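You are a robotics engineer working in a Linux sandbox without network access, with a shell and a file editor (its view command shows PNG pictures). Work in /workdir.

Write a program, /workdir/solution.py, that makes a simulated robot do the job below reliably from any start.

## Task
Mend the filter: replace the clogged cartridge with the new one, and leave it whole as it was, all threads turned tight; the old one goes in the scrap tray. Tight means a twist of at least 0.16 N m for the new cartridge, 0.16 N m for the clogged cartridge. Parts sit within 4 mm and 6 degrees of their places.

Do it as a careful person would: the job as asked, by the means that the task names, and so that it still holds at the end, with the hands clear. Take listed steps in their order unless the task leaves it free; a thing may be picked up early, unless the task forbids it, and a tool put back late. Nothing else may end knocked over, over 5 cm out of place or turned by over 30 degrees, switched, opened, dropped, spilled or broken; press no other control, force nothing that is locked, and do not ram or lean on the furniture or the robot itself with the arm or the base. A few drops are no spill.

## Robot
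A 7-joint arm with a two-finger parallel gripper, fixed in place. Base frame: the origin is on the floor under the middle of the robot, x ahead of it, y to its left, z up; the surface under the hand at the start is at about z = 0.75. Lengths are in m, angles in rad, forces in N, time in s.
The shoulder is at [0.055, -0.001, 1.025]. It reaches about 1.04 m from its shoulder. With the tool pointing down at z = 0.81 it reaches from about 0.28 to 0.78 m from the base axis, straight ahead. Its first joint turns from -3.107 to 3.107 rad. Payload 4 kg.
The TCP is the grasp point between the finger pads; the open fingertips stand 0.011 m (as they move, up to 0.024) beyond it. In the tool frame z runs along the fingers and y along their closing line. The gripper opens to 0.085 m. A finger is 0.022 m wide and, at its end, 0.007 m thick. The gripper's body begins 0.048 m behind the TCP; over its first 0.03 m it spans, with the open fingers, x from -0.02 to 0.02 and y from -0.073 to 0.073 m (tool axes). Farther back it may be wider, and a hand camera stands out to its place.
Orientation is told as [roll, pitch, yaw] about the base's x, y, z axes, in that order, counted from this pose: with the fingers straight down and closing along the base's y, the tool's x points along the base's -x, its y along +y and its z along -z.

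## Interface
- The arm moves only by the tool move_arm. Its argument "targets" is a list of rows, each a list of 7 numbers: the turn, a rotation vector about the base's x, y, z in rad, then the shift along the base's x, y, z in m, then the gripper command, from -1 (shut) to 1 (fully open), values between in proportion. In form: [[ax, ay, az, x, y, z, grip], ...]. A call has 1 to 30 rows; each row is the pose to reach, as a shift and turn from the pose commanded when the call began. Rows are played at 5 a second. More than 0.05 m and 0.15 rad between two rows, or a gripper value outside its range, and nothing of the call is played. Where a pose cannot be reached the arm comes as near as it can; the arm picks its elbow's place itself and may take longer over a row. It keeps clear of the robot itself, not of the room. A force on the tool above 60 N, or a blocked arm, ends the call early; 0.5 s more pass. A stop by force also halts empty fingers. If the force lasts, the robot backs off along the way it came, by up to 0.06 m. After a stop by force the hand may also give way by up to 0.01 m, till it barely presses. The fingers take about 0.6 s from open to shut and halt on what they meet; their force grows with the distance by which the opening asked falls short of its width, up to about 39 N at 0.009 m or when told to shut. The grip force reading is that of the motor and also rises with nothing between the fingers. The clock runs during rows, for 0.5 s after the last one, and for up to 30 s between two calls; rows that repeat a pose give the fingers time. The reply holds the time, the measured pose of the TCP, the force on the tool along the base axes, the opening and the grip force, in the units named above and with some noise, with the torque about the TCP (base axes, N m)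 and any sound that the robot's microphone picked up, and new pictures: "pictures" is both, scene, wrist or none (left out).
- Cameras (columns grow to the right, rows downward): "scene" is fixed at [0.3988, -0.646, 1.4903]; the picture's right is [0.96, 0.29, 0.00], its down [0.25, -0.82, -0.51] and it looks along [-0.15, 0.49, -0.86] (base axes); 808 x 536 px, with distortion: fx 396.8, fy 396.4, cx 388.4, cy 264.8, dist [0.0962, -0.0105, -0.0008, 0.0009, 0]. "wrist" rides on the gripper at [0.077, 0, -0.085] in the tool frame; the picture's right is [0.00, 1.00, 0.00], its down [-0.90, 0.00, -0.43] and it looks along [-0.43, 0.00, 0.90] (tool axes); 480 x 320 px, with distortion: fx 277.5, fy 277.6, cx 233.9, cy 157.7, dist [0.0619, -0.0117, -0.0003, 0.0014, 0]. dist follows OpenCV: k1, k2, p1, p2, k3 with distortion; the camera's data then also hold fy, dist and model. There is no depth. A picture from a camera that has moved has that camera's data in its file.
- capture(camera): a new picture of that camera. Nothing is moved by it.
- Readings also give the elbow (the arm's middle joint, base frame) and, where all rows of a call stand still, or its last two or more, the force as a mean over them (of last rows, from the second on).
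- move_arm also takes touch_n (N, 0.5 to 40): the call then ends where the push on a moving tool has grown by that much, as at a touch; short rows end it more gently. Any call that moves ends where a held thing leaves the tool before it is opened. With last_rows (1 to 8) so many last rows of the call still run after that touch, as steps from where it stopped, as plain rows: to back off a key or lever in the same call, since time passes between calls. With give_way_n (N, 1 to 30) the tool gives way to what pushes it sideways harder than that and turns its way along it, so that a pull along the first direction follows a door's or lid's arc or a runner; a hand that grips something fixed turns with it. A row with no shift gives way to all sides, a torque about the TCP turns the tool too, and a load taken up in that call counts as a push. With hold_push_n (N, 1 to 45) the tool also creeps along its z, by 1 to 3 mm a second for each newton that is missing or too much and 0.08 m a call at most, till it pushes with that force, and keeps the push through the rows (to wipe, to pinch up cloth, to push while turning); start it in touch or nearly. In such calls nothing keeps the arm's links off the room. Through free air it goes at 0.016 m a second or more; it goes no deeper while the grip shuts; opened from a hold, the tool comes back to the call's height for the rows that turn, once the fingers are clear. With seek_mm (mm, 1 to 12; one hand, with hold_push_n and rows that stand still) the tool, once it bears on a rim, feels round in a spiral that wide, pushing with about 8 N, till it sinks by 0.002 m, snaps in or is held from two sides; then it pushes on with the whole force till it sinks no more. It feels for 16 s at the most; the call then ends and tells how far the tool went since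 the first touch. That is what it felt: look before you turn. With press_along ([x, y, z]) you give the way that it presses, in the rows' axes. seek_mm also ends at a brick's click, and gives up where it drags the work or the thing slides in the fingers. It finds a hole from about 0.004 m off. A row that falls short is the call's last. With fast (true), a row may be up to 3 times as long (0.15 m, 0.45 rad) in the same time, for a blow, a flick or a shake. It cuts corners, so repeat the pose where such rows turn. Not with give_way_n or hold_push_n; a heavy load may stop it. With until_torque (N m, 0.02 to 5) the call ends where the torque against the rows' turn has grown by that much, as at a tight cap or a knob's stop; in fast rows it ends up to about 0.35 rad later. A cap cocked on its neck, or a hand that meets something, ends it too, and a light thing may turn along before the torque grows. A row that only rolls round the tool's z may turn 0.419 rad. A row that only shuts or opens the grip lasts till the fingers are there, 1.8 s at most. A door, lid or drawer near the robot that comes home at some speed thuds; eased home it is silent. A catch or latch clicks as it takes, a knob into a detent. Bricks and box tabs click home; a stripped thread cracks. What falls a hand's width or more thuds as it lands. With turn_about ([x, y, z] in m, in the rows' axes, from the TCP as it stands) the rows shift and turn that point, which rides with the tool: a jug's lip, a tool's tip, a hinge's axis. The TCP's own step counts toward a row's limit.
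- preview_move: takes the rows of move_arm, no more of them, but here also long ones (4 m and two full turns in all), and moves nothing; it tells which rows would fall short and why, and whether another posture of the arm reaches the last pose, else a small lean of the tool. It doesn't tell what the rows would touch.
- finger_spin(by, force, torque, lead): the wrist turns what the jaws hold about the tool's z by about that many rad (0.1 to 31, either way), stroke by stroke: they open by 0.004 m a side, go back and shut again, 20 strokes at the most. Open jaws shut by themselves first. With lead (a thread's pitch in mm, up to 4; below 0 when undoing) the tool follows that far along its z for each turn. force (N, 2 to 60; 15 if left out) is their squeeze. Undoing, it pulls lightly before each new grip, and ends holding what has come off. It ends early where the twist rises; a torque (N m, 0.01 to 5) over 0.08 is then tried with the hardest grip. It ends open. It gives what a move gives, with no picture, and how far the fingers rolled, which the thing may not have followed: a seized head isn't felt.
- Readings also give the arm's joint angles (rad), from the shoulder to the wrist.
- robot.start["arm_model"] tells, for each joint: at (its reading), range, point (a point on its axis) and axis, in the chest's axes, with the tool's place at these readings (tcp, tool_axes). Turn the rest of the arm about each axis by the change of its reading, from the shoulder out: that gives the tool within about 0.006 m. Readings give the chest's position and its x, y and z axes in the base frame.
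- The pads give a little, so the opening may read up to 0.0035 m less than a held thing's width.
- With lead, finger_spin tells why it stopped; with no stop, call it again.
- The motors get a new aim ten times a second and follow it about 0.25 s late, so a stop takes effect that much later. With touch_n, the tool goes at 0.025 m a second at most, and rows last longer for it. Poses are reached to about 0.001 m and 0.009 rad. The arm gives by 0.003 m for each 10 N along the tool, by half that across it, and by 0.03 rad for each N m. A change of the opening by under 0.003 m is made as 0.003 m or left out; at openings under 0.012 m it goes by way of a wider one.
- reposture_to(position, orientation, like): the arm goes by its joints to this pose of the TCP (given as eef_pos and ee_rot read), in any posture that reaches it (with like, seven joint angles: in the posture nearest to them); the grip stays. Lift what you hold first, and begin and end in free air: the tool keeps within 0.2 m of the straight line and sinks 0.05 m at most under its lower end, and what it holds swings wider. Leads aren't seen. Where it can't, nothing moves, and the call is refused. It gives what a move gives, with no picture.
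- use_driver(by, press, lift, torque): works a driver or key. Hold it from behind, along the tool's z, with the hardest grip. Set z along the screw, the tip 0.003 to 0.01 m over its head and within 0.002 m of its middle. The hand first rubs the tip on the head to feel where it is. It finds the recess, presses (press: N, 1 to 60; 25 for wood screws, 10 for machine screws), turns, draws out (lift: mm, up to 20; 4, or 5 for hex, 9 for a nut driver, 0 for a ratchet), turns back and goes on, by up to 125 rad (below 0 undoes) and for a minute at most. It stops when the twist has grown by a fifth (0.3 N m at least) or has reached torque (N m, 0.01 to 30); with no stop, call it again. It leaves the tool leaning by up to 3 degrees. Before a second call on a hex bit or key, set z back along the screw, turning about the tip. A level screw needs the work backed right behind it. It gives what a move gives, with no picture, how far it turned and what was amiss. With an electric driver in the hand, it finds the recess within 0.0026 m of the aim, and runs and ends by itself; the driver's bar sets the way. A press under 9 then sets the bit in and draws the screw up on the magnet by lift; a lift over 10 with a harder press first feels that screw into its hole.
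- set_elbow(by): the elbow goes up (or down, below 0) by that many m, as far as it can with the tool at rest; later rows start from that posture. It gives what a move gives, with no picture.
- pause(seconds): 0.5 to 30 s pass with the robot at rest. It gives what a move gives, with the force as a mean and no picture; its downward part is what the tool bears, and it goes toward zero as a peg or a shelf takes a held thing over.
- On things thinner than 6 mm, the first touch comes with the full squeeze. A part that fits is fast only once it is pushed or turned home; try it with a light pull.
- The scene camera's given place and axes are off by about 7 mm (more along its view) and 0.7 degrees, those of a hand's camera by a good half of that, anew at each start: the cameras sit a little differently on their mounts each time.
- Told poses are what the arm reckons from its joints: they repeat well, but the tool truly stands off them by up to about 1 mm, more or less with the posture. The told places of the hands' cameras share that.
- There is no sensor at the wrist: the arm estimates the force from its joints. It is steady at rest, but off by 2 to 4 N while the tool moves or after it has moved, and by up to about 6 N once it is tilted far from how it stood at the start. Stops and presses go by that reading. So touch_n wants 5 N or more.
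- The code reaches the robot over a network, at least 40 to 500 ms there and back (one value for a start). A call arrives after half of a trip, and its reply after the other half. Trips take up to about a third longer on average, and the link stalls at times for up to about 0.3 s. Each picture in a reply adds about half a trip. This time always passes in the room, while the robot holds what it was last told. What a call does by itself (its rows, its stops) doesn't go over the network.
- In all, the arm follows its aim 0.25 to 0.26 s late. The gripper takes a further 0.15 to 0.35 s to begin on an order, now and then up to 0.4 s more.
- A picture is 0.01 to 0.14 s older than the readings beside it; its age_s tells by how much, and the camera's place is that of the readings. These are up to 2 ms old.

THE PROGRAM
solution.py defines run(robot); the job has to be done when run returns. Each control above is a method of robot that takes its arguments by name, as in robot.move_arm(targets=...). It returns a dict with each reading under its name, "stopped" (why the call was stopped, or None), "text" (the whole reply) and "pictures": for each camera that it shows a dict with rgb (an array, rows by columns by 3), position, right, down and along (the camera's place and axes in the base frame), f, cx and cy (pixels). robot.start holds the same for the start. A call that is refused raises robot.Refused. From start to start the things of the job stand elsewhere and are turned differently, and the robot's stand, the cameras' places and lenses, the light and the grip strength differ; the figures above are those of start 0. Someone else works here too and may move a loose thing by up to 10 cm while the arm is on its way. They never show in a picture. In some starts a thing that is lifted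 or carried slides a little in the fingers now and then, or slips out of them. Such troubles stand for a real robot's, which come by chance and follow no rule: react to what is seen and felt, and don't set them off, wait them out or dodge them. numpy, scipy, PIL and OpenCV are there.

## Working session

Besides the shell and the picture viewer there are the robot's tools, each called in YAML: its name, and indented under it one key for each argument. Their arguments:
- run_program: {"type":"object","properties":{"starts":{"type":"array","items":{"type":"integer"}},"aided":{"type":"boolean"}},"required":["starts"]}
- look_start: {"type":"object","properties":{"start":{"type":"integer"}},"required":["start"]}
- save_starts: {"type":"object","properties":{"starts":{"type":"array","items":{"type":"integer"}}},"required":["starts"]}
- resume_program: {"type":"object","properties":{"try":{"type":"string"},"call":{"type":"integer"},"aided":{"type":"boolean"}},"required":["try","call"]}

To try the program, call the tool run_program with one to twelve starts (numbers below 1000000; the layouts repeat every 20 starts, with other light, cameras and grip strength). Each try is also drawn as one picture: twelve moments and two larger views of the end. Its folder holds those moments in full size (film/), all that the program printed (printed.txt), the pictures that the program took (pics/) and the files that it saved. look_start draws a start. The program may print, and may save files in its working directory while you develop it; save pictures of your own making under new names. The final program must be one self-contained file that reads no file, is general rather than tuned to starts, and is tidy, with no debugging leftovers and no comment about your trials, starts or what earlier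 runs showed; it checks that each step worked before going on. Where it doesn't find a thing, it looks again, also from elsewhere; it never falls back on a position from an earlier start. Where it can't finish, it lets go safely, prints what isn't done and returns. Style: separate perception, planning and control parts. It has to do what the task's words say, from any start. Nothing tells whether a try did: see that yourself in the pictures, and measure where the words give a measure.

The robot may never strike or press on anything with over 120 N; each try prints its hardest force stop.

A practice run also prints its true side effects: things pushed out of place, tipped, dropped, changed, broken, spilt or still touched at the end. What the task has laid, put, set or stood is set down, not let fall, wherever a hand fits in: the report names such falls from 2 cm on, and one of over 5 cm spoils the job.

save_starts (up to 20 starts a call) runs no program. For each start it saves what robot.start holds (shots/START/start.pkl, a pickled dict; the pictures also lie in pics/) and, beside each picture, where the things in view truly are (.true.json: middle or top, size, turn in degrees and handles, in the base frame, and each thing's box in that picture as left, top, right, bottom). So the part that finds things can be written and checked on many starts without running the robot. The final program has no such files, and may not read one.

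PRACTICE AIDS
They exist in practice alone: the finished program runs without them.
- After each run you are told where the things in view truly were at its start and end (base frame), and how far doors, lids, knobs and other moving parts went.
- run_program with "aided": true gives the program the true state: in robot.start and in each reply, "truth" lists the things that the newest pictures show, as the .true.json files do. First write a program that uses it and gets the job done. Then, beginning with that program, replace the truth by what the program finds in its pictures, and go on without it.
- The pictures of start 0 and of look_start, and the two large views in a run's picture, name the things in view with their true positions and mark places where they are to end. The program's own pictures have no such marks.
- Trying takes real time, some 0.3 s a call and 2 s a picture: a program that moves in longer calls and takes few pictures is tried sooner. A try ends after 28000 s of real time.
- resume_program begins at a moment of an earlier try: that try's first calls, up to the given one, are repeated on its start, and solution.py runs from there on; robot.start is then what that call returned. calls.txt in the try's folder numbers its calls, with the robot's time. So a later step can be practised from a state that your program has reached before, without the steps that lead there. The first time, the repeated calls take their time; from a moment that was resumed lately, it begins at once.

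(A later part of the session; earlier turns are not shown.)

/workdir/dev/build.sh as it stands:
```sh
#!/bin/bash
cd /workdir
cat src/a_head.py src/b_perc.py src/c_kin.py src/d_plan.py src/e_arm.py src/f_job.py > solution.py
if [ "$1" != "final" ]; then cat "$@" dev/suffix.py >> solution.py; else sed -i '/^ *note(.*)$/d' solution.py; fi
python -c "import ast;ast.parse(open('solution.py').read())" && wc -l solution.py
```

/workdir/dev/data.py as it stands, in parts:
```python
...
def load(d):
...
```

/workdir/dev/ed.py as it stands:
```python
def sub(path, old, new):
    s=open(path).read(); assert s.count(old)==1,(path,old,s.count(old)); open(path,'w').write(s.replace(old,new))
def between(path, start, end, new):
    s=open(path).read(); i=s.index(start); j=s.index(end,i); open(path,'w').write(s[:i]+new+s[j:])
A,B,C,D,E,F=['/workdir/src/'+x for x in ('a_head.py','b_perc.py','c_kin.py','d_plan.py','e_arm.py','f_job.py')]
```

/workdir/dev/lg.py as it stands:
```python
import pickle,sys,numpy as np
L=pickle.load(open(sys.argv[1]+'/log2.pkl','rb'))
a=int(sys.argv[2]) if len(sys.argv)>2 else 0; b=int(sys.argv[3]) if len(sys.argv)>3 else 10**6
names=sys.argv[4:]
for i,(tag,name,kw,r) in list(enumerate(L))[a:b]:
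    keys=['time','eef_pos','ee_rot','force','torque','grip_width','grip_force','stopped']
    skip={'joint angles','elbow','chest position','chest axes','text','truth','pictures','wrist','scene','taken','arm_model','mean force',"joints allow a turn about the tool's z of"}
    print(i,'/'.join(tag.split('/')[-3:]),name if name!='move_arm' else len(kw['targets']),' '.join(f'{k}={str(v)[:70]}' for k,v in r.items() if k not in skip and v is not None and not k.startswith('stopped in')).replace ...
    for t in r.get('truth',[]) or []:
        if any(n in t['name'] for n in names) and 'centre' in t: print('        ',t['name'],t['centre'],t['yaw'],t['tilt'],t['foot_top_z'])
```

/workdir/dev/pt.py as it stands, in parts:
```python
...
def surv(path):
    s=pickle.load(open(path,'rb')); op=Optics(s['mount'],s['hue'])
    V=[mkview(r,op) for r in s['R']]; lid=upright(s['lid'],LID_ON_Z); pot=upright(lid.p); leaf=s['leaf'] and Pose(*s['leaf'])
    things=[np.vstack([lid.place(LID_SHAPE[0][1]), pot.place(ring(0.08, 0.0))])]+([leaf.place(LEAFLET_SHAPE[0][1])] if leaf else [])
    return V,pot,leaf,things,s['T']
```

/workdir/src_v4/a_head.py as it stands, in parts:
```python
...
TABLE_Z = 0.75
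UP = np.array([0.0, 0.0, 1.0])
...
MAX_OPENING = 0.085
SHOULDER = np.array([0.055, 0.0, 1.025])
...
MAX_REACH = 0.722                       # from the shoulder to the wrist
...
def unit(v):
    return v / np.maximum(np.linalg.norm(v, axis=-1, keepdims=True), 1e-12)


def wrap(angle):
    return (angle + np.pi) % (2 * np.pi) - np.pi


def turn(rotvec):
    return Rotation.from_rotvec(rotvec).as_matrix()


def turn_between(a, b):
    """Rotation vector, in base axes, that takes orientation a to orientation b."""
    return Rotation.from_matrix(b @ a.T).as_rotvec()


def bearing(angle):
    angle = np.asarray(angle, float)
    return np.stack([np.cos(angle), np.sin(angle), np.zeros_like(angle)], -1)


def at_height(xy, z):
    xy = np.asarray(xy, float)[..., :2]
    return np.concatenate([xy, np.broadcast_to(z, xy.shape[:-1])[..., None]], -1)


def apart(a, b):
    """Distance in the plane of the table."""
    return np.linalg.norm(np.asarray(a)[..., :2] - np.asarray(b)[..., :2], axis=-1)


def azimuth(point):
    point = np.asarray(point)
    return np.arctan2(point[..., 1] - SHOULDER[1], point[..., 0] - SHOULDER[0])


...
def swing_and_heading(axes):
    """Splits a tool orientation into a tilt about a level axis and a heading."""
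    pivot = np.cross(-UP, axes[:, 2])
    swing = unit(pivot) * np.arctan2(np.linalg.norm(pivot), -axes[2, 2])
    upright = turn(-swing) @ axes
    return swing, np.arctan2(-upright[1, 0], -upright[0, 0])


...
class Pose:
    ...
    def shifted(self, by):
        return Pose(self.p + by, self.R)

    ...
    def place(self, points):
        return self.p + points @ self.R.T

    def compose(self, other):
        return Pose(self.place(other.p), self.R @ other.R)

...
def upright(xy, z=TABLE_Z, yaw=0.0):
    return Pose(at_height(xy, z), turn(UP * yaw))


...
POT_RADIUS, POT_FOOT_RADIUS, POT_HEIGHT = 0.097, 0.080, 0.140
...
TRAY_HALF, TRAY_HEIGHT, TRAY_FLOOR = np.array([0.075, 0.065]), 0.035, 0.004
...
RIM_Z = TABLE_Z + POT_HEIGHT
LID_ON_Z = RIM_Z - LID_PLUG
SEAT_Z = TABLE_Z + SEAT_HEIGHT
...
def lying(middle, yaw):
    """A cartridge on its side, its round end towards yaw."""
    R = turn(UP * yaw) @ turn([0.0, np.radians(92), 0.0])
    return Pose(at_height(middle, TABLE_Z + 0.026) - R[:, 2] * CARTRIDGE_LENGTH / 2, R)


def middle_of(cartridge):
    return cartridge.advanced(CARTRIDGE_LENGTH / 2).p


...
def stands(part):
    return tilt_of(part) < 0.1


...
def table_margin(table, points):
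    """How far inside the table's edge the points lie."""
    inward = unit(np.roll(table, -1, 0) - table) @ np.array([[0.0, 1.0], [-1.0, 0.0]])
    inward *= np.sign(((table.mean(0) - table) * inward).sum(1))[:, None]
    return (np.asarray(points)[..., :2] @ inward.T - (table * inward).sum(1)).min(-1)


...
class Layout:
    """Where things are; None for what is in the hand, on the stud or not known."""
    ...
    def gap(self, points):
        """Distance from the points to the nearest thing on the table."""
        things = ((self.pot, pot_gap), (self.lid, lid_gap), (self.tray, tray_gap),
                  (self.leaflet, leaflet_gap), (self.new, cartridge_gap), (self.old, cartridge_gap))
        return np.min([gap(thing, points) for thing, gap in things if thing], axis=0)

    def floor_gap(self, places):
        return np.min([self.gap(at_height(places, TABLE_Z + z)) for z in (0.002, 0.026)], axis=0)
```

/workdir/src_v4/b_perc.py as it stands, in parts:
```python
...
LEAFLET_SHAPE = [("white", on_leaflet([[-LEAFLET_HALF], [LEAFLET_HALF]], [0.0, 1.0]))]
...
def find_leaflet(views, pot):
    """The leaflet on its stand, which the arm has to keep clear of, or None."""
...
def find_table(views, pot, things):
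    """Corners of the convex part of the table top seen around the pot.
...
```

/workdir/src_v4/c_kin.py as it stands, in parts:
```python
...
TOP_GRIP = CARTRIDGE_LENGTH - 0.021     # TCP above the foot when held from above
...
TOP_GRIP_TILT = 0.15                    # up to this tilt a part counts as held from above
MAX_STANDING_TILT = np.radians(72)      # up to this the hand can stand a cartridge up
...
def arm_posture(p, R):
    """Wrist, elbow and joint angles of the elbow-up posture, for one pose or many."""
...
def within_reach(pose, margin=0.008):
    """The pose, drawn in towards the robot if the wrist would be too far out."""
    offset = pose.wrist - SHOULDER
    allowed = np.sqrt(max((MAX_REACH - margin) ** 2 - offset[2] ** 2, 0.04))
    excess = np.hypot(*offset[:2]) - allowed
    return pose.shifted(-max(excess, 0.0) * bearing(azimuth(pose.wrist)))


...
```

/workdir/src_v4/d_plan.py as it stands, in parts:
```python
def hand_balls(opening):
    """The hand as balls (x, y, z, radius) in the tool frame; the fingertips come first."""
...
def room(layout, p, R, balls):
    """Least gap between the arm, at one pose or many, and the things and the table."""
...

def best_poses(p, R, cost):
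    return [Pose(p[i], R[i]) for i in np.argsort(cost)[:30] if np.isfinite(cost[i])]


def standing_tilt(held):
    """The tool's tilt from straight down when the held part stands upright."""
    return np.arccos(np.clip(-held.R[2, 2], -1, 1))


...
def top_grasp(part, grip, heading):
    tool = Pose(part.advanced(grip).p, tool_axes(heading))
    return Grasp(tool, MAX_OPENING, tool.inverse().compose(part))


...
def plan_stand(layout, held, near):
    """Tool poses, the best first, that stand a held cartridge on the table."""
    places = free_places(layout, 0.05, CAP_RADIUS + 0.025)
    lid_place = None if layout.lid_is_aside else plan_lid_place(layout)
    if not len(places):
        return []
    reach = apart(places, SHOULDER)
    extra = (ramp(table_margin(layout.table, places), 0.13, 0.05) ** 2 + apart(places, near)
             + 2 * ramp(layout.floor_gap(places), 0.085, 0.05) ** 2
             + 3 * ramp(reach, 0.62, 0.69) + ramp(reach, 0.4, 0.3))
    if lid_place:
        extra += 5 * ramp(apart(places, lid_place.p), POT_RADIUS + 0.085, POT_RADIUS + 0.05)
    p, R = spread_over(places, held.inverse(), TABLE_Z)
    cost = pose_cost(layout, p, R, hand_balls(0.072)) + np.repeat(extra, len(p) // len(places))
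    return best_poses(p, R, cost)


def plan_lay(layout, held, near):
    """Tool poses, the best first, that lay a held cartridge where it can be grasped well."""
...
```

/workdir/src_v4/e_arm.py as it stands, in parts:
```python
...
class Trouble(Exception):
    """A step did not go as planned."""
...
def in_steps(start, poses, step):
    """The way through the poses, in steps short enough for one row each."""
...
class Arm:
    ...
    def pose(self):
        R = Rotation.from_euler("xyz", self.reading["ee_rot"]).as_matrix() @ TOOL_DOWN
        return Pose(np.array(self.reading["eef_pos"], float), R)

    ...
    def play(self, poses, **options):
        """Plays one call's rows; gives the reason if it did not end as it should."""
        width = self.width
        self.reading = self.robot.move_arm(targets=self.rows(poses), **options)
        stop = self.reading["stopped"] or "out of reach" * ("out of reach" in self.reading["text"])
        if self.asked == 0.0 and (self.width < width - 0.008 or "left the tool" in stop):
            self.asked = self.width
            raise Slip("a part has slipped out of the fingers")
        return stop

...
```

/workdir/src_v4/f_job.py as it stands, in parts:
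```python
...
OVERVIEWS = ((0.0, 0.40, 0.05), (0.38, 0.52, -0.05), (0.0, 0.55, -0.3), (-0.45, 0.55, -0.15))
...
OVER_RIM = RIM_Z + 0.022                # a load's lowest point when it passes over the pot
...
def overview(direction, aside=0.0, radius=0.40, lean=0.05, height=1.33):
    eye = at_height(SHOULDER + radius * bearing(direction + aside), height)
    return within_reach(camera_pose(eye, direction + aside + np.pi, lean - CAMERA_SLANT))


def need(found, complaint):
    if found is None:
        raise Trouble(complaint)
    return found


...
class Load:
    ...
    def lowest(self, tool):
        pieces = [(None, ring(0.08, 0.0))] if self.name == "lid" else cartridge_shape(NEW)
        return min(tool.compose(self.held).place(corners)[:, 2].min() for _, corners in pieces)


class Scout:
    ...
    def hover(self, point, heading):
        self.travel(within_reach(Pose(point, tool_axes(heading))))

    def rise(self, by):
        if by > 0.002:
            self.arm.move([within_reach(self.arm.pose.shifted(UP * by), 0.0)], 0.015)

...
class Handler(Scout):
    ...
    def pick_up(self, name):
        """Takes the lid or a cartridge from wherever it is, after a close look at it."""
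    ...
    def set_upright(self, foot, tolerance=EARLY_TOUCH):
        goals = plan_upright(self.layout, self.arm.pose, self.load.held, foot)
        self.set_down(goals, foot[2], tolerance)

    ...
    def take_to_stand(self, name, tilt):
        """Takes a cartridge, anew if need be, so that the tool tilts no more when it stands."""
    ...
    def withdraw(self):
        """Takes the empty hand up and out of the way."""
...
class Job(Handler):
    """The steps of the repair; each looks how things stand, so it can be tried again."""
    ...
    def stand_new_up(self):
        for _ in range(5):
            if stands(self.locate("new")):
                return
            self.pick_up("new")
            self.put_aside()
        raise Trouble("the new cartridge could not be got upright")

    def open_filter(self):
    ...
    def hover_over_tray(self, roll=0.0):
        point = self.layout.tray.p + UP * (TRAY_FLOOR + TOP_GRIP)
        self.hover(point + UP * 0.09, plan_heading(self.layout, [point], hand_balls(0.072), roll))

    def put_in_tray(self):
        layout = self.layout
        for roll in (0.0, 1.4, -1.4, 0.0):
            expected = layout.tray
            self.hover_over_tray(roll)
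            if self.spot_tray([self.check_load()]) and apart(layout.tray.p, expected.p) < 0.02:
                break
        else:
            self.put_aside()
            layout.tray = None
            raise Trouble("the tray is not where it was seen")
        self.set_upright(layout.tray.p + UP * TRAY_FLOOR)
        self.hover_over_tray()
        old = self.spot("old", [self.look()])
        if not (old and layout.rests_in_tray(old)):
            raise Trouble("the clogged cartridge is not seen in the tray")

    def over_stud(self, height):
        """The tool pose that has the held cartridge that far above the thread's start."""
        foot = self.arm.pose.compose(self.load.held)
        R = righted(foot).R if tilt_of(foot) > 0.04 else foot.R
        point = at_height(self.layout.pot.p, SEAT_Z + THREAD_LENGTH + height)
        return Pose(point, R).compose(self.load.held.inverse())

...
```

View /workdir/dev/a.png

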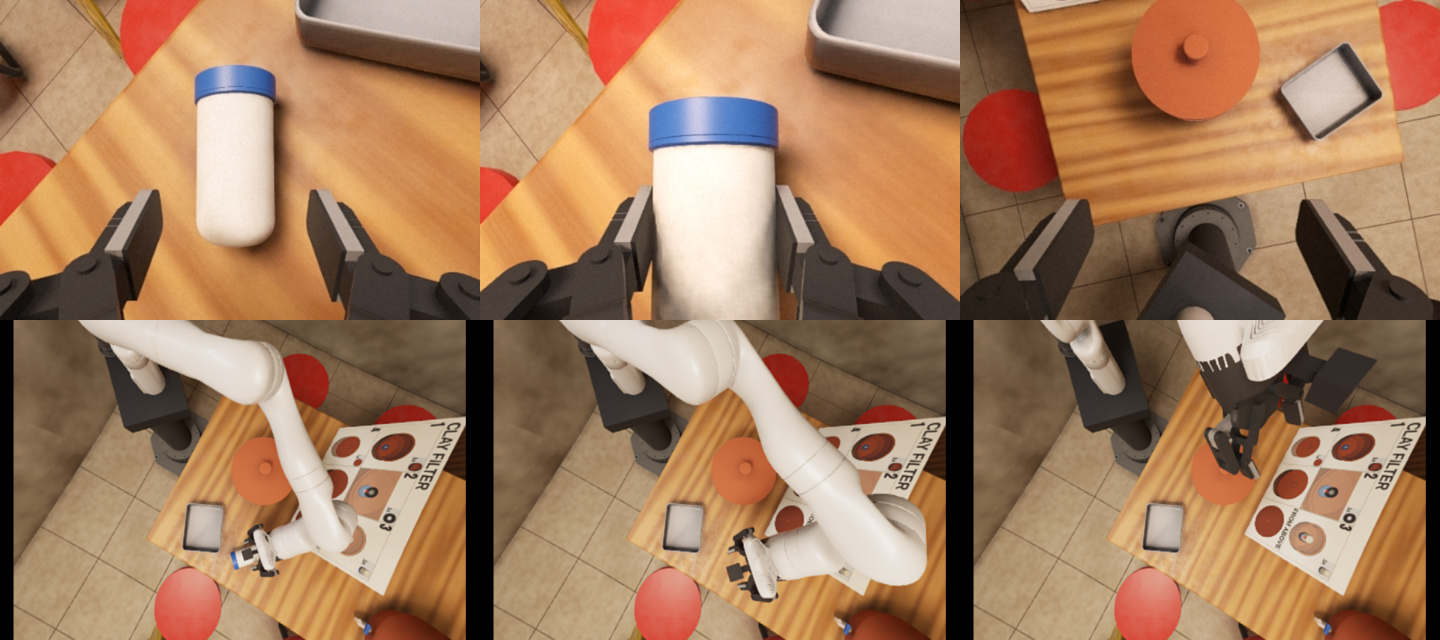

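run_program:
  starts: [1013]
  aided: true

```text
start 1013: the program ran to its end; ended at 661 s after 186 calls; force stops 0; side effects: none; picture: runs/054_start1013/film.png
truly, at the start (base frame, m): clay filter pot middle [0.343, -0.446, 0.82], turned -112.0 degrees; clay filter lid middle [0.343, -0.446, 0.908], turned -112.0 degrees; new cartridge middle [0.228, -0.682, 0.776], turned 0.0 degrees; scrap tray top [0.107, -0.554, 0.754], turned -112.0 degrees; leaflet middle [0.594, -0.585, 0.883], turned -137.0 degrees
truly, at the end (base frame, m): clay filter pot middle [0.343, -0.445, 0.82], turned -112.0 degrees; clay filter lid middle [0.344, -0.446, 0.908], turned -113.0 degrees; clogged cartridge middle [0.108, -0.552, 0.807], turned 104.0 degrees; scrap tray top [0.107, -0.554, 0.754], turned -112.0 degrees; leaflet middle [0.594, -0.585, 0.883], turned -137.0 degrees; scrap tray middle [0.107, -0.554, 0.767], turned -112.0 degrees
TROUBLE 109 a part has slipped out of the fingers
Done.
```

```bash
cd /workdir && cat > dev/_res.py <<'E'


def run(robot):
    print(robot.start['text'])
    for i in range(4):
        r = robot.capture(camera='scene')
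        print([(t['name'], t.get('centre'), t.get('yaw'), t.get('tilt')) for t in r['truth'] if 'cartridge' in t['name']])
        robot.capture(camera='wrist')
E
dev/build.sh dev/_res.py; python dev/lg.py runs/054_start1013 19 32 new | cut -c1-220; awk '$1>=17 && $1<=32' runs/054_start1013/notes.txt | cut -c1-200
```

```text
2162 solution.py
19 stand_new_up/pick_up/look capture 
         new cartridge [0.325, -0.743, 0.776] -108.0 92 [0.737, 0.815]
20 stand_new_up/pick_up/set_opening 3 time=51.1 p=[0.2651,-0.6646,0.846] r=[0.307,-0.546,2.993] f=[-2.2,-1.5,1.2] t=[0.13,-0.21,-0.12] gwidth=0.0724 gf=0.0
         new cartridge [0.325, -0.743, 0.776] -108.0 92 [0.737, 0.815]
21 pick_up/travel/move 16 time=55.1 p=[0.2943,-0.7245,0.8414] r=[0.169,0.602,2.941] f=[-1.0,-0.7,2.9] t=[0.04,0.27,0.19] gwidth=0.0724 gf=0.1
         new cartridge [0.325, -0.743, 0.776] -108.0 92 [0.737, 0.815]
22 stand_new_up/pick_up/look capture 
         new cartridge [0.325, -0.743, 0.776] -108.0 92 [0.737, 0.815]
23 pick_up/take/move 5 time=57.6 p=[0.3128,-0.7343,0.8135] r=[0.168,0.6,2.949] f=[-2.0,0.4,1.0] t=[-0.06,0.02,0.14] gwidth=0.0724 gf=0.0
         new cartridge [0.325, -0.743, 0.776] -108.0 92 [0.737, 0.815]
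24 pick_up/take/feel_towards 12 time=60.8 p=[0.3333,-0.7448,0.7812] r=[0.168,0.6,2.949] f=[-3.4,-1.5,-0.3] t=[0.02,-0.38,0.4] gwidth=0.072 gf=0.1
         new cartridge [0.325, -0.743, 0.776] -108.0 92 [0.737, 0.815]
25 pick_up/take/set_opening 3 time=62.8 p=[0.3337,-0.7457,0.7811] r=[0.167,0.607,2.95] f=[-2.7,-0.6,1.0] t=[-0.02,-0.06,0.33] gwidth=0.0492 gf=25.5
         new cartridge [0.325, -0.744, 0.776] -108.0 92 [0.737, 0.814]
26 pick_up/lift/move 4 time=64.4 p=[0.3336,-0.7455,0.7958] r=[0.167,0.607,2.951] f=[-2.0,-1.6,-0.9] t=[0.1,-0.03,0.32] gwidth=0.0492 gf=25.6
         new cartridge [0.325, -0.744, 0.79] -108.0 92 [0.752, 0.829]
27 put_aside/check_load/look capture 
         new cartridge [0.325, -0.744, 0.79] -108.0 92 [0.752, 0.829]
28 set_down/travel/move 24 time=70.7 p=[0.2519,-0.6295,0.8113] r=[0.006,0.608,0.26] f=[0.1,0.2,0.0] t=[0.1,-0.08,-0.1] gwidth=0.0492 gf=25.9
         new cartridge [0.26, -0.627, 0.806] 103.0 92 [0.766, 0.845]
29 set_down/check_load/look capture 
         new cartridge [0.26, -0.627, 0.806] 103.0 92 [0.766, 0.846]
30 put_aside/set_down/move 3 time=72.7 p=[0.2532,-0.6291,0.8121] r=[-0.004,0.612,0.264] f=[-0.2,0.1,0.2] t=[0.12,-0.06,-0.12] gwidth=0.0492 gf=25.3
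         new cartridge [0.262, -0.627, 0.806] 103.0 92 [0.767, 0.846]
31 set_down/lower_onto/feel_towards 15 stopped=stopped in row 10: the f on the tool changed by as much as was ask time=75.4 p=[0.2532,-0.6287,0.7813] r=[-0.004,0.612,0.262] f=[-1.6,-0.1,3.9] t=[0.15,-0.38,0.08] gwidth=0.
         new cartridge [0.262, -0.626, 0.776] 103.0 92 [0.736, 0.815]
19 cartridge 1.67 5 cart_err[0.1,-0.5,0.0] tilt 92/92
19 grasp 2.99 127 0.072
22 cartridge 1.64 5 cart_err[-0.2,-0.6,0.0] tilt 92/92
24 take 0.000595
27 held 1.06 1.02 1.05 1 [-2.8,-0.2,0.0] cart_err[-2.7,0.1,0.8] tilt 92/92
29 held 1.12 1.1 0.66 0.986 [-1.2,-0.8,-0.3] cart_err[1.5,0.6,-0.2] tilt 92/92
31 down -0.000515
```

resume_program:
  try: "053_start1013"
  call: 26
  aided: true

```text
start 1013: the program ran to its end; ended at 63 s after 8 calls; force stops 0; side effects: cf candle broken; picture: runs/055_start1013/film.png
truly, at the start (base frame, m): clay filter pot middle [0.343, -0.446, 0.82], turned -112.0 degrees; clay filter lid middle [0.343, -0.446, 0.908], turned -112.0 degrees; new cartridge middle [0.228, -0.682, 0.776], turned 0.0 degrees; scrap tray top [0.107, -0.554, 0.754], turned -112.0 degrees; leaflet middle [0.594, -0.585, 0.883], turned -137.0 degrees
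truly, at the end (base frame, m): clay filter pot middle [0.343, -0.446, 0.82], turned -112.0 degrees; clay filter lid middle [0.343, -0.446, 0.908], turned -112.0 degrees; scrap tray top [0.107, -0.554, 0.754], turned -112.0 degrees; scrap tray middle [0.107, -0.554, 0.767], turned -112.0 degrees; leaflet middle [0.594, -0.585, 0.883], turned -137.0 degrees
time: 59.5
eef_pos: [0.2239, -0.6802, 0.8723]
ee_rot: [-0.302, 0.541, -0.147]
force: [-0.6, -2.2, 0.4]
torque: [0.26, -0.05, -0.09]
grip_width: 0.0328
grip_force: 2.3
joint angles: [-0.986, 1.169, 0.36, 0.627, 0.286, 1.403, -2.121]
elbow: [0.2699, -0.327, 1.187]
joints allow a turn about the tool's z of: [1.047, -5.411]
chest position: [0.0001, -0.0002, 1.0249]
chest axes: [[1.0, 0.0, 0.0], [0.0, 1.0, 0.0], [0.0, 0.0, 1.0]]
stopped in row 6: the held thing left the tool; the commanded pose is now the measured one
[('new cartridge', [0.179, -0.762, 0.776], 84.0, 92)]
[('new cartridge', [0.115, -0.873, 0.364], -74.0, 61)]
[]
[]
```

```bash
cd /workdir && cp final_v1.py solution.py && cat > dev/t46.py <<'E'
import pickle,sys,glob,multiprocessing as mp, numpy as np
def one(f):
    L=pickle.load(open(f,'rb')); out=[]; T={}; TT=[]
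    for tag,name,kw,r in L:
        for t in r.get('truth') or []:
            if 'centre' in t: T[t['name']]=t
        TT.append(dict(T))
    for i,(tag,name,kw,r) in enumerate(L):
        if 'left the tool' in (r.get('stopped') or ''):
            step=[s for s in ('stand_new_up','open_filter','remove_old','fit_new','close_filter') if s in tag]
            nm={'stand_new_up':'new cartridge','fit_new':'new cartridge','remove_old':'clogged cartridge'}.get(step[0] if step else '')
            if not nm: continue
            j=next((k for k in range(i+3,len(L)) if L[k][1]=='capture' and any(t['name']==nm for t in L[k][3].get('truth') or [])),None)
            p=np.array(r['eef_pos']); t=TT[j][nm] if j else None
            t0=next((L[k][3]['time'] for k in range(i,0,-1) if 'take/set_opening' in L[k][0]),0)
            out.append((step[0],f[5:-9],i,round(p[2]-0.75,3),t and round(np.hypot(*(p[:2]-t['centre'][:2])),3),t and t['tilt'],round(r['time']-t0,1),tag.split('/')[-3:]))
    return out
with mp.Pool() as p: R=sum(p.map(one,sorted(glob.glob('runs/0*/log2.pkl'))),[])
for r in sorted(R): 
    if r[0]=='stand_new_up': print(*r[1:7])
for s in ('remove_old','fit_new'): print(s,[(r[3],r[4]) for r in R if r[0]==s])
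print(len(glob.glob('runs/0*/log2.pkl')))
E
python dev/t46.py
```

```text
029_start216 25 0.118 0.058 92 4.2
029_start229 26 0.125 0.05 92 5.9
041_start248 26 0.075 0.015 92 6.2
041_start249 25 0.073 0.02 92 5.0
046_start325 25 0.117 0.05 92 4.5
047_start348 26 0.118 0.063 92 5.9
047_start358 41 0.13 0.053 92 3.7
051_start365 25 0.103 0.037 92 3.1
051_start365 45 0.189 0.069 92 4.4
remove_old [(np.float64(0.237), np.float64(0.002)), (np.float64(0.186), np.float64(0.0)), (np.float64(0.199), np.float64(0.0)), (np.float64(0.215), np.float64(0.039)), (np.float64(0.171), np.float64(0.109)), (np.float64(0.116), np.float64(0.026)), (np.float64(0.204), np.float64(0.001)), (np.float64(0.21), np.float64(0.039)), (np.float64(0.217), np.float64(0.03)), (np.float64(0.204), np.float64(0.001)), (np.float64(0.218), np.float64(0.04)), (np.float64(0.196), np.float64(0.001))]
fit_new [(np.float64(0.204), np.float64(0.008)), (np.float64(0.245), np.float64(0.09)), (np.float64(0.221), np.float64(0.01)), (np.float64(0.189), np.float64(0.001)), (np.float64(0.177), np.float64(0.009)), (np.float64(0.165), np.float64(0.03)), (np.float64(0.16), np.float64(0.002)), (np.float64(0.21), np.float64(0.014)), (np.float64(0.222), np.float64(0.093))]
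195
```

```bash
cd /workdir && cat > dev/t47.py <<'E'
exec(open('/workdir/dev/pt.py').read())
import glob, os, multiprocessing as mp, collections
cv2.setNumThreads(1)
def tab(k):
    f=[f for f in sorted(glob.glob('dev/surv/*.pkl')) if int(f.split('start')[1][:-4])%20==k][-1]
    V,pot,leaf,things,T=surv(f); leaf=find_leaflet(V[:4],pot)
    things=things[:1]+[leaf.place(LEAFLET_SHAPE[0][1])]
    t=T['scrap tray']
    return find_table(V[:4],pot,things),(pot.p,pot.R),(leaf.p,leaf.R),(t['centre'],t['yaw'])
if not os.path.exists('dev/tables.pkl'):
    with mp.Pool() as p: pickle.dump(p.map(tab,range(20)),open('dev/tables.pkl','wb'))
TB=pickle.load(open('dev/tables.pkl','rb'))
def one(f):
    L=pickle.load(open(f,'rb')); k=int(f.split('start')[1].split('/')[0])%20; p=None; out=collections.defaultdict(list)
    for tag,name,kw,r in L:
        if name=='move_arm' and p is not None and ('set_down/travel' in tag or 'lower_over_stud/hover' in tag or 'put_in_tray/hover_over_tray' in tag) and 0.03<r['grip_width']<0.055:
            step=[s for s in ('stand_new_up','open_filter','remove_old','fit_new','close_filter') if s in tag][0]
            P=p+np.array(kw['targets'])[:,3:6]
            out[step].append(np.column_stack([table_margin(TB[k][0],P),P[:,2]-0.75]))
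        if 'eef_pos' in r: p=np.array(r['eef_pos'])
    s=''
    for step in ('stand_new_up','open_filter','fit_new'):
        for a in out[step][:2]:
            hi=a[a[:,1]>0.07]
            s+=' | %s m0 %3d m1 %3d'%(step[:3],a[0,0]*1e3,a[-1,0]*1e3)+(' minhi %3d top %3d exp %2d/%d'%(hi[:,0].min()*1e3,hi[:,1].max()*1e3,(hi[:,0]<0.1).sum(),len(hi)) if len(hi) else '')
    return k,f[5:-9],s
if __name__=='__main__':
  with mp.Pool() as p: R=p.map(one,sorted(f for a in sys.argv[1:] for f in glob.glob('runs/'+a+'*/log2.pkl')))
  seen=set()
  for k,f,s in sorted(R):
    if k in seen: continue
    seen.add(k); print(k,f[9:],s)
E
python dev/t47.py 047 051 046
```

```text
multiprocessing.pool.RemoteTraceback: 
"""
Traceback (most recent call last):
  File "/workdir/dev/t47.py", line 17, in one
    step=[s for s in ('stand_new_up','open_filter','remove_old','fit_new','close_filter') if s in tag][0]
         ~~~~~~~~~~~~~~~~~~~~~~~~~~~~~~~~~~~~~~~~~~~~~~~~~~~~~~~~~~~~~~~~~~~~~~~~~~~~~~~~~~~~~~~~~~~~~^^^
IndexError: list index out of range
"""

The above exception was the direct cause of the following exception:

Traceback (most recent call last):
  File "/workdir/dev/t47.py", line 28, in <module>
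    with mp.Pool() as p: R=p.map(one,sorted(f for a in sys.argv[1:] for f in glob.glob('runs/'+a+'*/log2.pkl')))
                           ~~~~~^^^^^^^^^^^^^^^^^^^^^^^^^^^^^^^^^^^^^^^^^^^^^^^^^^^^^^^^^^^^^^^^^^^^^^^^^^^^^^^^
IndexError: list index out of range
```

```bash
cd /workdir && sed -i "s/if s in tag\]\[0\]/if s in tag] or ['x']; step=step[0]/" dev/t47.py && python dev/t47.py 047 051 046
```

```text
1 361  | sta m0  53 m1 190 minhi  53 top 216 exp 15/29 | sta m0 178 m1  62 minhi  62 top 216 exp 16/23 | ope m0 242 m1 104 minhi 104 top 216 exp  0/29 | fit m0  72 m1 154 minhi  72 top 250 exp 17/30 | fit m0 159 m1 245 minhi 159 top 250 exp  0/21
2 362  | sta m0 105 m1 127 minhi 105 top 118 exp  0/28 | sta m0 121 m1 115 minhi 115 top 118 exp  0/6 | ope m0 239 m1 108 minhi 108 top 216 exp  0/29 | fit m0 118 m1 192 minhi 118 top 250 exp  0/30 | fit m0 197 m1 234 minhi 197 top 250 exp  0/13
3 363  | sta m0 156 m1 181 minhi 157 top 282 exp  0/29 | sta m0 173 m1  61 minhi  61 top 282 exp 20/30 | ope m0 187 m1 118 minhi 118 top 216 exp  0/29 | fit m0  61 m1 186 minhi  61 top 250 exp 14/27
4 364  | sta m0 132 m1  55 minhi  55 top 184 exp  6/29 | sta m0  41 m1  41 minhi  41 top 184 exp 11/11 | ope m0 193 m1 115 minhi 115 top 217 exp  0/29 | fit m0  50 m1 131 minhi  50 top 251 exp 20/30 | fit m0 136 m1 185 minhi 136 top 251 exp  0/15
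5 325  | sta m0 190 m1 243 minhi 190 top 242 exp  0/29 | sta m0 240 m1  89 minhi  89 top 242 exp 11/30 | ope m0 213 m1  82 minhi  82 top 217 exp 15/29 | fit m0 100 m1 214 minhi 100 top 250 exp  0/30 | fit m0 214 m1 214 minhi 214 top 248 exp  0/3
6 366  | sta m0 118 m1 137 | sta m0 140 m1 168 minhi 156 top  91 exp  0/12 | ope m0 265 m1 110 minhi 110 top 217 exp  0/29 | fit m0 169 m1 295 minhi 169 top 250 exp  0/30 | fit m0 294 m1 290 minhi 290 top 250 exp  0/7
7 367  | sta m0 109 m1 259 minhi 109 top 276 exp  0/29 | sta m0 271 m1 132 minhi 126 top 276 exp  0/30 | ope m0 231 m1 101 minhi 101 top 216 exp  0/29 | fit m0  91 m1 174 minhi  91 top 250 exp 11/30 | fit m0 179 m1 248 minhi 179 top 250 exp  0/19
8 348  | sta m0 123 m1 308 minhi 123 top 207 exp  0/28 | sta m0 319 m1 177 minhi 177 top 207 exp  0/28 | ope m0 208 m1 179 minhi 179 top 216 exp  0/29 | fit m0 178 m1 209 minhi 178 top 251 exp  0/29
9 349  | sta m0 120 m1 219 minhi 162 top  79 exp  0/11 | ope m0 239 m1 108 minhi 108 top 216 exp  0/29 | fit m0 224 m1 253 minhi 224 top 252 exp  0/30 | fit m0 250 m1 241 minhi 241 top 252 exp  0/7
10 350  | sta m0 168 m1 139 minhi 139 top  82 exp  0/10 | sta m0 138 m1 132 minhi 132 top  91 exp  0/8 | ope m0 210 m1 296 minhi 210 top 216 exp  0/29 | fit m0 128 m1 242 minhi 128 top 251 exp  0/30 | fit m0 239 m1 217 minhi 217 top 251 exp  0/13
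11 351  | sta m0 124 m1 225 minhi 199 top  78 exp  0/9 | ope m0 140 m1 168 minhi 140 top 217 exp  0/29 | fit m0 220 m1 138 minhi 138 top 250 exp  0/23
12 312  | sta m0 119 m1 154 | sta m0 160 m1 160 minhi 160 top 208 exp  0/29 | ope m0 265 m1 145 minhi 145 top 217 exp  0/29 | fit m0  95 m1 265 minhi  95 top 250 exp 10/27
13 313  | sta m0 127 m1 298 minhi 127 top 239 exp  0/29 | sta m0 310 m1 159 minhi 159 top 239 exp  0/30 | ope m0 254 m1 132 minhi 132 top 215 exp  0/29 | fit m0 166 m1 254 minhi 166 top 251 exp  0/29
14 314  | sta m0  93 m1  21 minhi  21 top 123 exp 28/28 | sta m0  18 m1 -26 minhi -26 top 123 exp 17/17
15 315  | sta m0 109 m1 261 minhi 109 top 235 exp  0/29 | sta m0 251 m1 154 minhi 154 top 235 exp  0/24 | ope m0 248 m1 122 minhi 122 top 217 exp  0/29 | fit m0  74 m1 254 minhi  74 top 250 exp 11/30 | fit m0 248 m1 242 minhi 242 top 250 exp  0/5
16 316  | sta m0  78 m1 141 minhi  78 top 118 exp  6/28 | sta m0 131 m1 104 minhi 104 top 118 exp  0/10 | ope m0 192 m1  66 minhi  66 top 217 exp 16/29 | fit m0 106 m1 161 minhi 106 top 250 exp  0/30 | fit m0 164 m1 198 minhi 164 top 250 exp  0/15
17 317  | sta m0 217 m1 306 minhi 217 top 275 exp  0/29 | sta m0 309 m1 115 minhi 115 top 275 exp  0/30 | ope m0 238 m1 227 minhi 227 top 217 exp  0/29 | fit m0 117 m1 239 minhi 117 top 250 exp  0/27
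18 318  | sta m0 128 m1 135 minhi 128 top 171 exp  0/29 | sta m0 126 m1  44 minhi  44 top 171 exp 15/18 | ope m0 195 m1 101 minhi 101 top 217 exp  0/29 | fit m0  54 m1 133 minhi  54 top 250 exp 20/30 | fit m0 138 m1 195 minhi 138 top 250 exp  0/17
19 319  | sta m0  82 m1 309 minhi  82 top 207 exp 11/28 | sta m0 315 m1 153 minhi 153 top 207 exp  0/26 | ope m0 215 m1  87 minhi  87 top 217 exp 14/29 | fit m0 152 m1 214 minhi 152 top 250 exp  0/27
```

```bash
cd /workdir; grep -l "plan_cartridge_grasp" dev/*.py | xargs ls -la | awk '{print $5,$8,$9}'; grep -l "random\|rng" dev/*.py; python - <<'E'
exec(open('/workdir/dev/pt.py').read())
import glob
TB=pickle.load(open('dev/tables.pkl','rb'))
for k in range(20):
    f=[f for f in sorted(glob.glob('runs/0[45]*/log2.pkl')) if int(f.split('start')[1].split('/')[0])%20==k and not f[5:8] in ('048','049','050','055')][-1]
    L=pickle.load(open(f,'rb')); n=next(t for tag,name,kw,r in L for t in r.get('truth') or [] if t['name']=='new cartridge')
    table,pot,leaf,tray=TB[k]; a=azimuth(pot[0]); R=turn(-UP*a)
    loc=lambda p:np.round((R@(at_height(p,0)-at_height(SHOULDER,0)))[:2]*1e3).astype(int)
    print(k,loc(pot[0]),'new',loc(n['centre']),int(apart(n['centre'],SHOULDER)*1e3),'tray',loc(tray[0]),'leaf',loc(leaf[0]),round(np.degrees(wrap(np.arctan2(leaf[1][1,0],leaf[1][0,0])-a))),'edge',int(table_margin(table,pot[0])*1e3))
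E
```

```text
1062 11:46 dev/t15.py
dev/_inj.py
dev/cstat.py
dev/inject.py
dev/stress.py
dev/t30.py
0 [570   0] new [ 624 -216] 660 tray [ 519 -277] leaf [721  16] -66 edge 271
1 [612   0] new [ 799 -319] 860 tray [ 519 -221] leaf [851  54] -75 edge 243
2 [579   0] new [ 705 -264] 752 tray [ 536 -323] leaf [742 108] -79 edge 240
3 [568   0] new [ 713 -167] 731 tray [ 553 -241] leaf [748 134] -76 edge 186
4 [555   0] new [ 761 -144] 774 tray [ 567 -261] leaf [695 187] -69 edge 192
5 [586   0] new [ 743 -190] 767 tray [ 573 -260] leaf [765  72] -84 edge 211
6 [508   0] new [ 613 -293] 679 tray [ 390 -291] leaf [708 -49] -81 edge 265
7 [622   0] new [ 702 -293] 760 tray [ 519 -224] leaf [846  39] -111 edge 232
8 [439   0] new [ 565 -208] 602 tray [ 390 -276] leaf [677  34] -69 edge 209
9 [513   0] new [ 652 -252] 699 tray [ 445 -268] leaf [749  91] -80 edge 240
10 [424   0] new [ 598 -315] 675 tray [ 360 -240] leaf [701 -24] -86 edge 209
11 [425   0] new [ 649 -223] 686 tray [ 466 -220] leaf [756  37] -80 edge 139
12 [597   0] new [ 705 -203] 733 tray [ 469 -265] leaf [765 120] -68 edge 265
13 [529   0] new [ 666 -226] 703 tray [ 493 -258] leaf [690 119] -80 edge 254
14 [642   0] new [ 827 -298] 878 tray [ 604 -279] leaf [911 -16] -81 edge 226
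15 [553   0] new [ 720 -219] 752 tray [ 525 -285] leaf [671 152] -68 edge 248
16 [555   0] new [ 726 -354] 807 tray [ 562 -282] leaf [ 797 -125] -89 edge 192
17 [449   0] new [ 532 -219] 574 tray [ 375 -386] leaf [ 645 -116] -77 edge 239
18 [617   0] new [ 769 -227] 801 tray [ 600 -252] leaf [840  -5] -72 edge 195
19 [503   0] new [ 732 -273] 781 tray [ 514 -231] leaf [759 119] -76 edge 214
```

```bash
cd /workdir && cat > dev/synth.py <<'E'
exec(open('/workdir/dev/pt.py').read())
exec(open('/workdir/src/e_arm.py').read()+open('/workdir/src/f_job.py').read())
import multiprocessing as mp, collections
cv2.setNumThreads(1)
TB=pickle.load(open('/workdir/dev/tables.pkl','rb'))
NEWS=[(624,-216),(799,-319),(705,-264),(713,-167),(761,-144),(743,-190),(613,-293),(702,-293),(565,-208),(652,-252),(598,-315),(649,-223),(705,-203),(666,-226),(827,-298),(720,-219),(726,-354),(532,-219),(769,-227),(732,-273)]
class FA:
    wrist_is_flipped=False
    def __init__(s,job,pose): s.job=job; s.pose=pose; s.width=s.asked=MAX_OPENING; s.roll=arm_posture(pose.p,pose.R)[3][6]; s.expo=0; s.len=0
    def raise_elbow(s): pass
    def move(s,poses,step=0.035):
        for p in in_steps(s.pose,poses,0.02):
            span,_,_,q=arm_posture(p.p,p.R)
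            if span>MAX_REACH+0.008: raise Trouble('out of reach')
            s.roll+=wrap(q[6]-s.roll); ld=s.job.load
            if ld and ld.name!='lid':
                d=np.linalg.norm(p.p-s.pose.p)+0.05*np.linalg.norm(turn_between(s.pose.R,p.R)); h=ld.lowest(p)-TABLE_Z
                if h>0.03:
                    s.len+=d; s.expo+=d*np.exp(-max(table_margin(s.job.layout.table,middle_of(p.compose(ld.held))),0)/(0.03 if stands(p.compose(ld.held)) else 0.06))
            s.pose=p
    def follow(s,poses,*a,**k): s.move(poses)
    def feel_towards(s,goal,expected=0.0,touch=6): s.move([goal.shifted(unit(s.pose.p-goal.p)*expected)]); return expected
    def set_opening(s,o): s.asked=o; s.width=o or 0.05
    def holds(s,w): return s.asked==0
    def is_anchored(s): return False
class FJ(Job):
    def __init__(s,layout):
        s.layout=layout; s.load=None; s.failed_grasps=[]; s.lid_heading=0; s.lost_load=False; s.picks=0; s.rolls=0; s.costs=[]
        s.arm=FA(s,overview(azimuth(layout.pot.p),*OVERVIEWS[-1]))
    def look(s): return None
    def check_load(s): return None
    def spot(s,name,views): return getattr(s.layout,name)
    def spot_tray(s,v): return s.layout.tray
    def locate(s,name): return need(getattr(s.layout,name),'lost '+name)
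    def take(s,name,g): s.picks+=name=='new'; s.costs.append(round(g.cost,1)); Job.take(s,name,g)
    def roll_clear(s,*a): s.rolls+=1; Job.roll_clear(s,*a)
def make(seed,amp):
    rng=np.random.default_rng(seed); k=seed%20; table,pot,leaf,tray=TB[k]; a=azimuth(pot[0]); R=turn(UP*a)
    while True:
        d=R@np.array([rng.uniform(-0.05,0.04),rng.uniform(-0.05,0.05),0])*amp; j=lambda s:at_height(rng.uniform(-s,s,2)*amp,0)
        L=Layout(table+d[:2],upright(pot[0]+d+j(0.02)),None,upright(np.array(tray[0])+d+j(0.02),yaw=np.radians(tray[1])+amp*rng.uniform(-.4,.4)),Pose(leaf[0]+d,leaf[1]))
        new=lying(SHOULDER+R@at_height(np.array(NEWS[k])/1e3,0)+d+j(0.05),rng.uniform(-np.pi,np.pi))
        ax=new.place(np.outer(np.linspace(0.02,0.087,5),UP))
        if L.gap(ax).min()>0.04 and table_margin(L.table,ax).min()>0.035 and apart(ax[2],SHOULDER)<0.89 and apart(L.pot.p,SHOULDER)<0.66 and replace(L,pot=None).floor_gap(L.pot.p[None])[0]>0.11: break
    return replace(L,lid=upright(L.pot.p,LID_ON_Z),new=new)
def one(seed):
    L=make(seed,AMP); job=FJ(L); step='stand'; r=int(apart(middle_of(L.new),SHOULDER)*1e3); t=time.time()
    try:
        job.stand_new_up(); m=int(table_margin(L.table,L.new.p)*1e3); step='open'; job.open_filter(); step='old'
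        job.arm.set_opening(MAX_OPENING); job.hover(at_height(L.pot.p,RIM_Z+0.115),azimuth(L.pot.p)+np.pi)
        job.take('old',top_grasp(upright(L.pot.p,SEAT_Z),TOP_GRIP,swing_and_heading(job.arm.pose.R)[1])); job.rise(OVER_RIM+0.004-job.load.lowest(job.arm.pose))
        job.put_in_tray(); step='new'; job.arm.set_opening(MAX_OPENING); job.hover(at_height(L.pot.p,RIM_Z+0.115),azimuth(L.pot.p)+np.pi)
        job.take_to_stand('new',TOP_GRIP_TILT); h=azimuth(L.pot.p)+np.pi+1.8
        job.hover(at_height(L.pot.p+0.035*bearing(h),OVER_RIM+TOP_GRIP),h); job.arm.move([within_reach(job.over_stud(OVER_RIM-SEAT_Z),0.0),job.over_stud(0.0)])
        job.load=None; job.withdraw(); step='close'; job.pick_up('lid'); job.set_upright(at_height(L.pot.p,LID_ON_Z),0.005)
        return seed,'ok',r,job.picks,job.rolls,max(job.costs),m,round(job.arm.expo,3),round(job.arm.len,2)
    except Trouble as e: return seed,f'{step}: {e}',r,job.picks,job.rolls,max(job.costs,default=0)
if __name__=='__main__':
    AMP=float(sys.argv[3])
    with mp.Pool() as p: R=p.map(one,range(int(sys.argv[1]),int(sys.argv[2])),chunksize=2)
    print(collections.Counter(r[1] for r in R)); ok=[r for r in R if r[1]=='ok']
    for r in R:
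        if r[1]!='ok': print(r)
    print('picks',collections.Counter(r[3] for r in ok),'rolls',sum(r[4] for r in ok),'cost>8',sum(r[5]>8 for r in ok),'margin pct',np.percentile([r[6] for r in ok],[5,25,50]),'expo %.4f len %.2f'%(np.mean([r[7] for r in ok]),np.mean([r[8] for r in ok])))
E
time python dev/synth.py 0 160 1.0
```

```text
Counter({'ok': 160})
picks Counter({2: 98, 3: 62}) rolls 0 cost>8 1 margin pct [ 57.  99. 117.] expo 0.0856 len 1.82
real	1m29.782s
user	2m53.538s
sys	0m1.404s
```

```bash
cd /workdir && time python dev/synth.py 200 800 1.7
```

```text
Counter({'ok': 596, 'old: out of reach': 3, 'stand: there is no clear way for the arm': 1})
(656, 'old: out of reach', 861, 2, 0, np.float64(4.3))
(660, 'stand: there is no clear way for the arm', 697, 1, 0, np.float64(9.8))
(725, 'old: out of reach', 876, 2, 0, np.float64(3.2))
(758, 'old: out of reach', 855, 2, 0, np.float64(3.0))
picks Counter({2: 379, 3: 217}) rolls 0 cost>8 1 margin pct [ 61. 100. 129.] expo 0.0728 len 1.74
real	5m38.031s
user	11m0.804s
sys	0m5.391s
```

```bash
cd /workdir && cat > dev/t48.py <<'E'
import sys; sys.path.insert(0,'/workdir/dev')
src=open('/workdir/dev/synth.py').read().split("if __name__")[0].replace("except Trouble as e: return","except Trouble as e:\n        import traceback; print([f.name for f in traceback.extract_tb(e.__traceback__)], job.arm.pose.p*1e3, job.arm.roll, job.load and np.degrees(standing_tilt(job.load.held))); globals()['JOB']=job; return")
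exec(src); AMP=1.7
for seed in (656,725,758,660):
    L=make(seed,AMP); print(seed,'pot',apart(L.pot.p,SHOULDER)*1e3,'tray',apart(L.tray.p,SHOULDER)*1e3); print(one(seed))
job=JOB; G=plan_stand(job.layout,job.load.held,job.arm.pose.p) if standing_tilt(job.load.held)<MAX_STANDING_TILT+0.05 else []
print(len(G),len(plan_lay(job.layout,job.load.held,job.arm.pose.p)), room(job.layout,job.arm.pose.p,job.arm.pose.R,np.vstack([hand_balls(0.05),job.load.balls]))*1e3)
E
python dev/t48.py
```

```text
656 pot 599.8251488948632 tray 719.6830293079731
['one', 'put_in_tray', 'set_upright', 'set_down', 'travel', 'move'] [ 181.  -698.3  882.5] -4.440892098500626e-16 0.0
(656, 'old: out of reach', 861, 2, 0, np.float64(4.3))
725 pot 628.481154986748 tray 724.7436020037661
['one', 'put_in_tray', 'set_upright', 'set_down', 'travel', 'move'] [ 155.7 -692.2  895. ] -4.440892098500626e-16 8.537736462515939e-07
(725, 'old: out of reach', 876, 2, 0, np.float64(3.2))
758 pot 649.0297949107419 tray 762.460829370416
['one', 'put_in_tray', 'set_upright', 'set_down', 'travel', 'move'] [ 194.  -685.9  893.6] 0.0 0.0
(758, 'old: out of reach', 855, 2, 0, np.float64(3.0))
660 pot 644.3811116345329 tray 651.8311141464814
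['one', 'stand_new_up', 'put_aside', 'set_down', 'travel'] [ 142.  -719.9  802.6] 0.2477751392966293 97.0
(660, 'stand: there is no clear way for the arm', 697, 1, 0, np.float64(9.8))
0 30 4.466222780386466
```

```bash
cd /workdir && python - <<'E'
exec(open('/workdir/dev/ed.py').read())
sub(D,'''def best_poses(p, R, cost):''','''def plan_tray_place(tray):
    """The middle of the tray's floor, or a point a little nearer if the tray is far out."""
    nearer = np.clip(apart(tray.p, SHOULDER) - 0.69, 0.0, 0.028)
    return tray.p + UP * TRAY_FLOOR - nearer * bearing(azimuth(tray.p))


def best_poses(p, R, cost):''')
sub(F,"point = self.layout.tray.p + UP * (TRAY_FLOOR + TOP_GRIP)","point = plan_tray_place(self.layout.tray) + UP * TOP_GRIP")
sub(F,"self.set_upright(layout.tray.p + UP * TRAY_FLOOR)","self.set_upright(plan_tray_place(layout.tray))")
E
python dev/synth.py 0 120 0.4
cp src/d_plan.py /tmp/d0.py
sed -i 's/extra = (ramp(table_margin(layout.table, places), 0.13, 0.05) \*\* 2 + apart(places, near)/extra = (3 * ramp(table_margin(layout.table, places), 0.15, 0.05) ** 2 + apart(places, near)/' src/d_plan.py
python dev/synth.py 0 120 0.4
sed -i 's/extra = (3 \* ramp/extra = (6 * ramp/' src/d_plan.py
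python dev/synth.py 0 120 0.4; cp /tmp/d0.py src/d_plan.py
```

```text
Counter({'ok': 120})
picks Counter({2: 78, 3: 42}) rolls 0 cost>8 0 margin pct [ 55.   96.  116.5] expo 0.0866 len 1.83
Counter({'ok': 120})
picks Counter({2: 78, 3: 42}) rolls 0 cost>8 0 margin pct [ 64.9 115.  135.5] expo 0.0776 len 1.82
Counter({'ok': 120})
picks Counter({2: 78, 3: 42}) rolls 0 cost>8 0 margin pct [109.9 124.8 152.5] expo 0.0687 len 1.79
```

```bash
cd /workdir && python - <<'E'
s=open('dev/synth.py').read()
s=s.replace("step='open'; job.open_filter();","x=[replace(L,new=None).floor_gap(L.new.p[None])[0],apart(L.new.p,SHOULDER)]; step='open'; job.open_filter(); x+=[table_margin(L.table,L.lid.p),replace(L,lid=None).floor_gap(L.lid.p[None])[0]-POT_RADIUS,apart(L.lid.p,SHOULDER)];")
s=s.replace("round(job.arm.len,2)\n","round(job.arm.len,2),np.array(x+[job.costs[-2]/1e3])*1e3\n")
s+="    print('gap reach | lid margin gap reach | cost'); print(np.percentile([r[9] for r in ok],[0,5,50,95,100],axis=0))\n"
open('dev/synth.py','w').write(s)
E
python dev/synth.py 0 160 0.7
sed -i 's/extra = (ramp(table_margin(layout.table, places), 0.13, 0.05) \*\* 2 + apart(places, near)/extra = (6 * ramp(table_margin(layout.table, places), 0.15, 0.05) ** 2 + apart(places, near)/' src/d_plan.py
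python dev/synth.py 0 160 0.7
```

```text
Counter({'ok': 160})
picks Counter({2: 104, 3: 56}) rolls 0 cost>8 0 margin pct [ 56.   98.8 119.5] expo 0.0846 len 1.83
gap reach | lid margin gap reach | cost
[[ 61.4 359.   51.   27.9 355.5   0. ]
 [ 71.2 410.8  76.3  32.4 363.2   0. ]
 [ 82.  559.1 110.8  39.8 479.2   0. ]
 [100.9 619.8 234.2  44.4 598.8   0.2]
 [135.9 677.2 315.4  46.1 612.8   0.4]]
Counter({'ok': 160})
picks Counter({2: 104, 3: 56}) rolls 0 cost>8 0 margin pct [109.9 126.  147. ] expo 0.0681 len 1.81
gap reach | lid margin gap reach | cost
[[ 52.6 385.   49.7  26.3 355.5   0. ]
 [ 63.5 480.3  75.7  30.  363.2   0. ]
 [ 81.7 610.8 110.7  39.8 476.8   0. ]
 [100.9 670.6 234.2  44.4 598.8   0.5]
 [134.8 686.9 315.4  46.1 612.8   0.5]]
```

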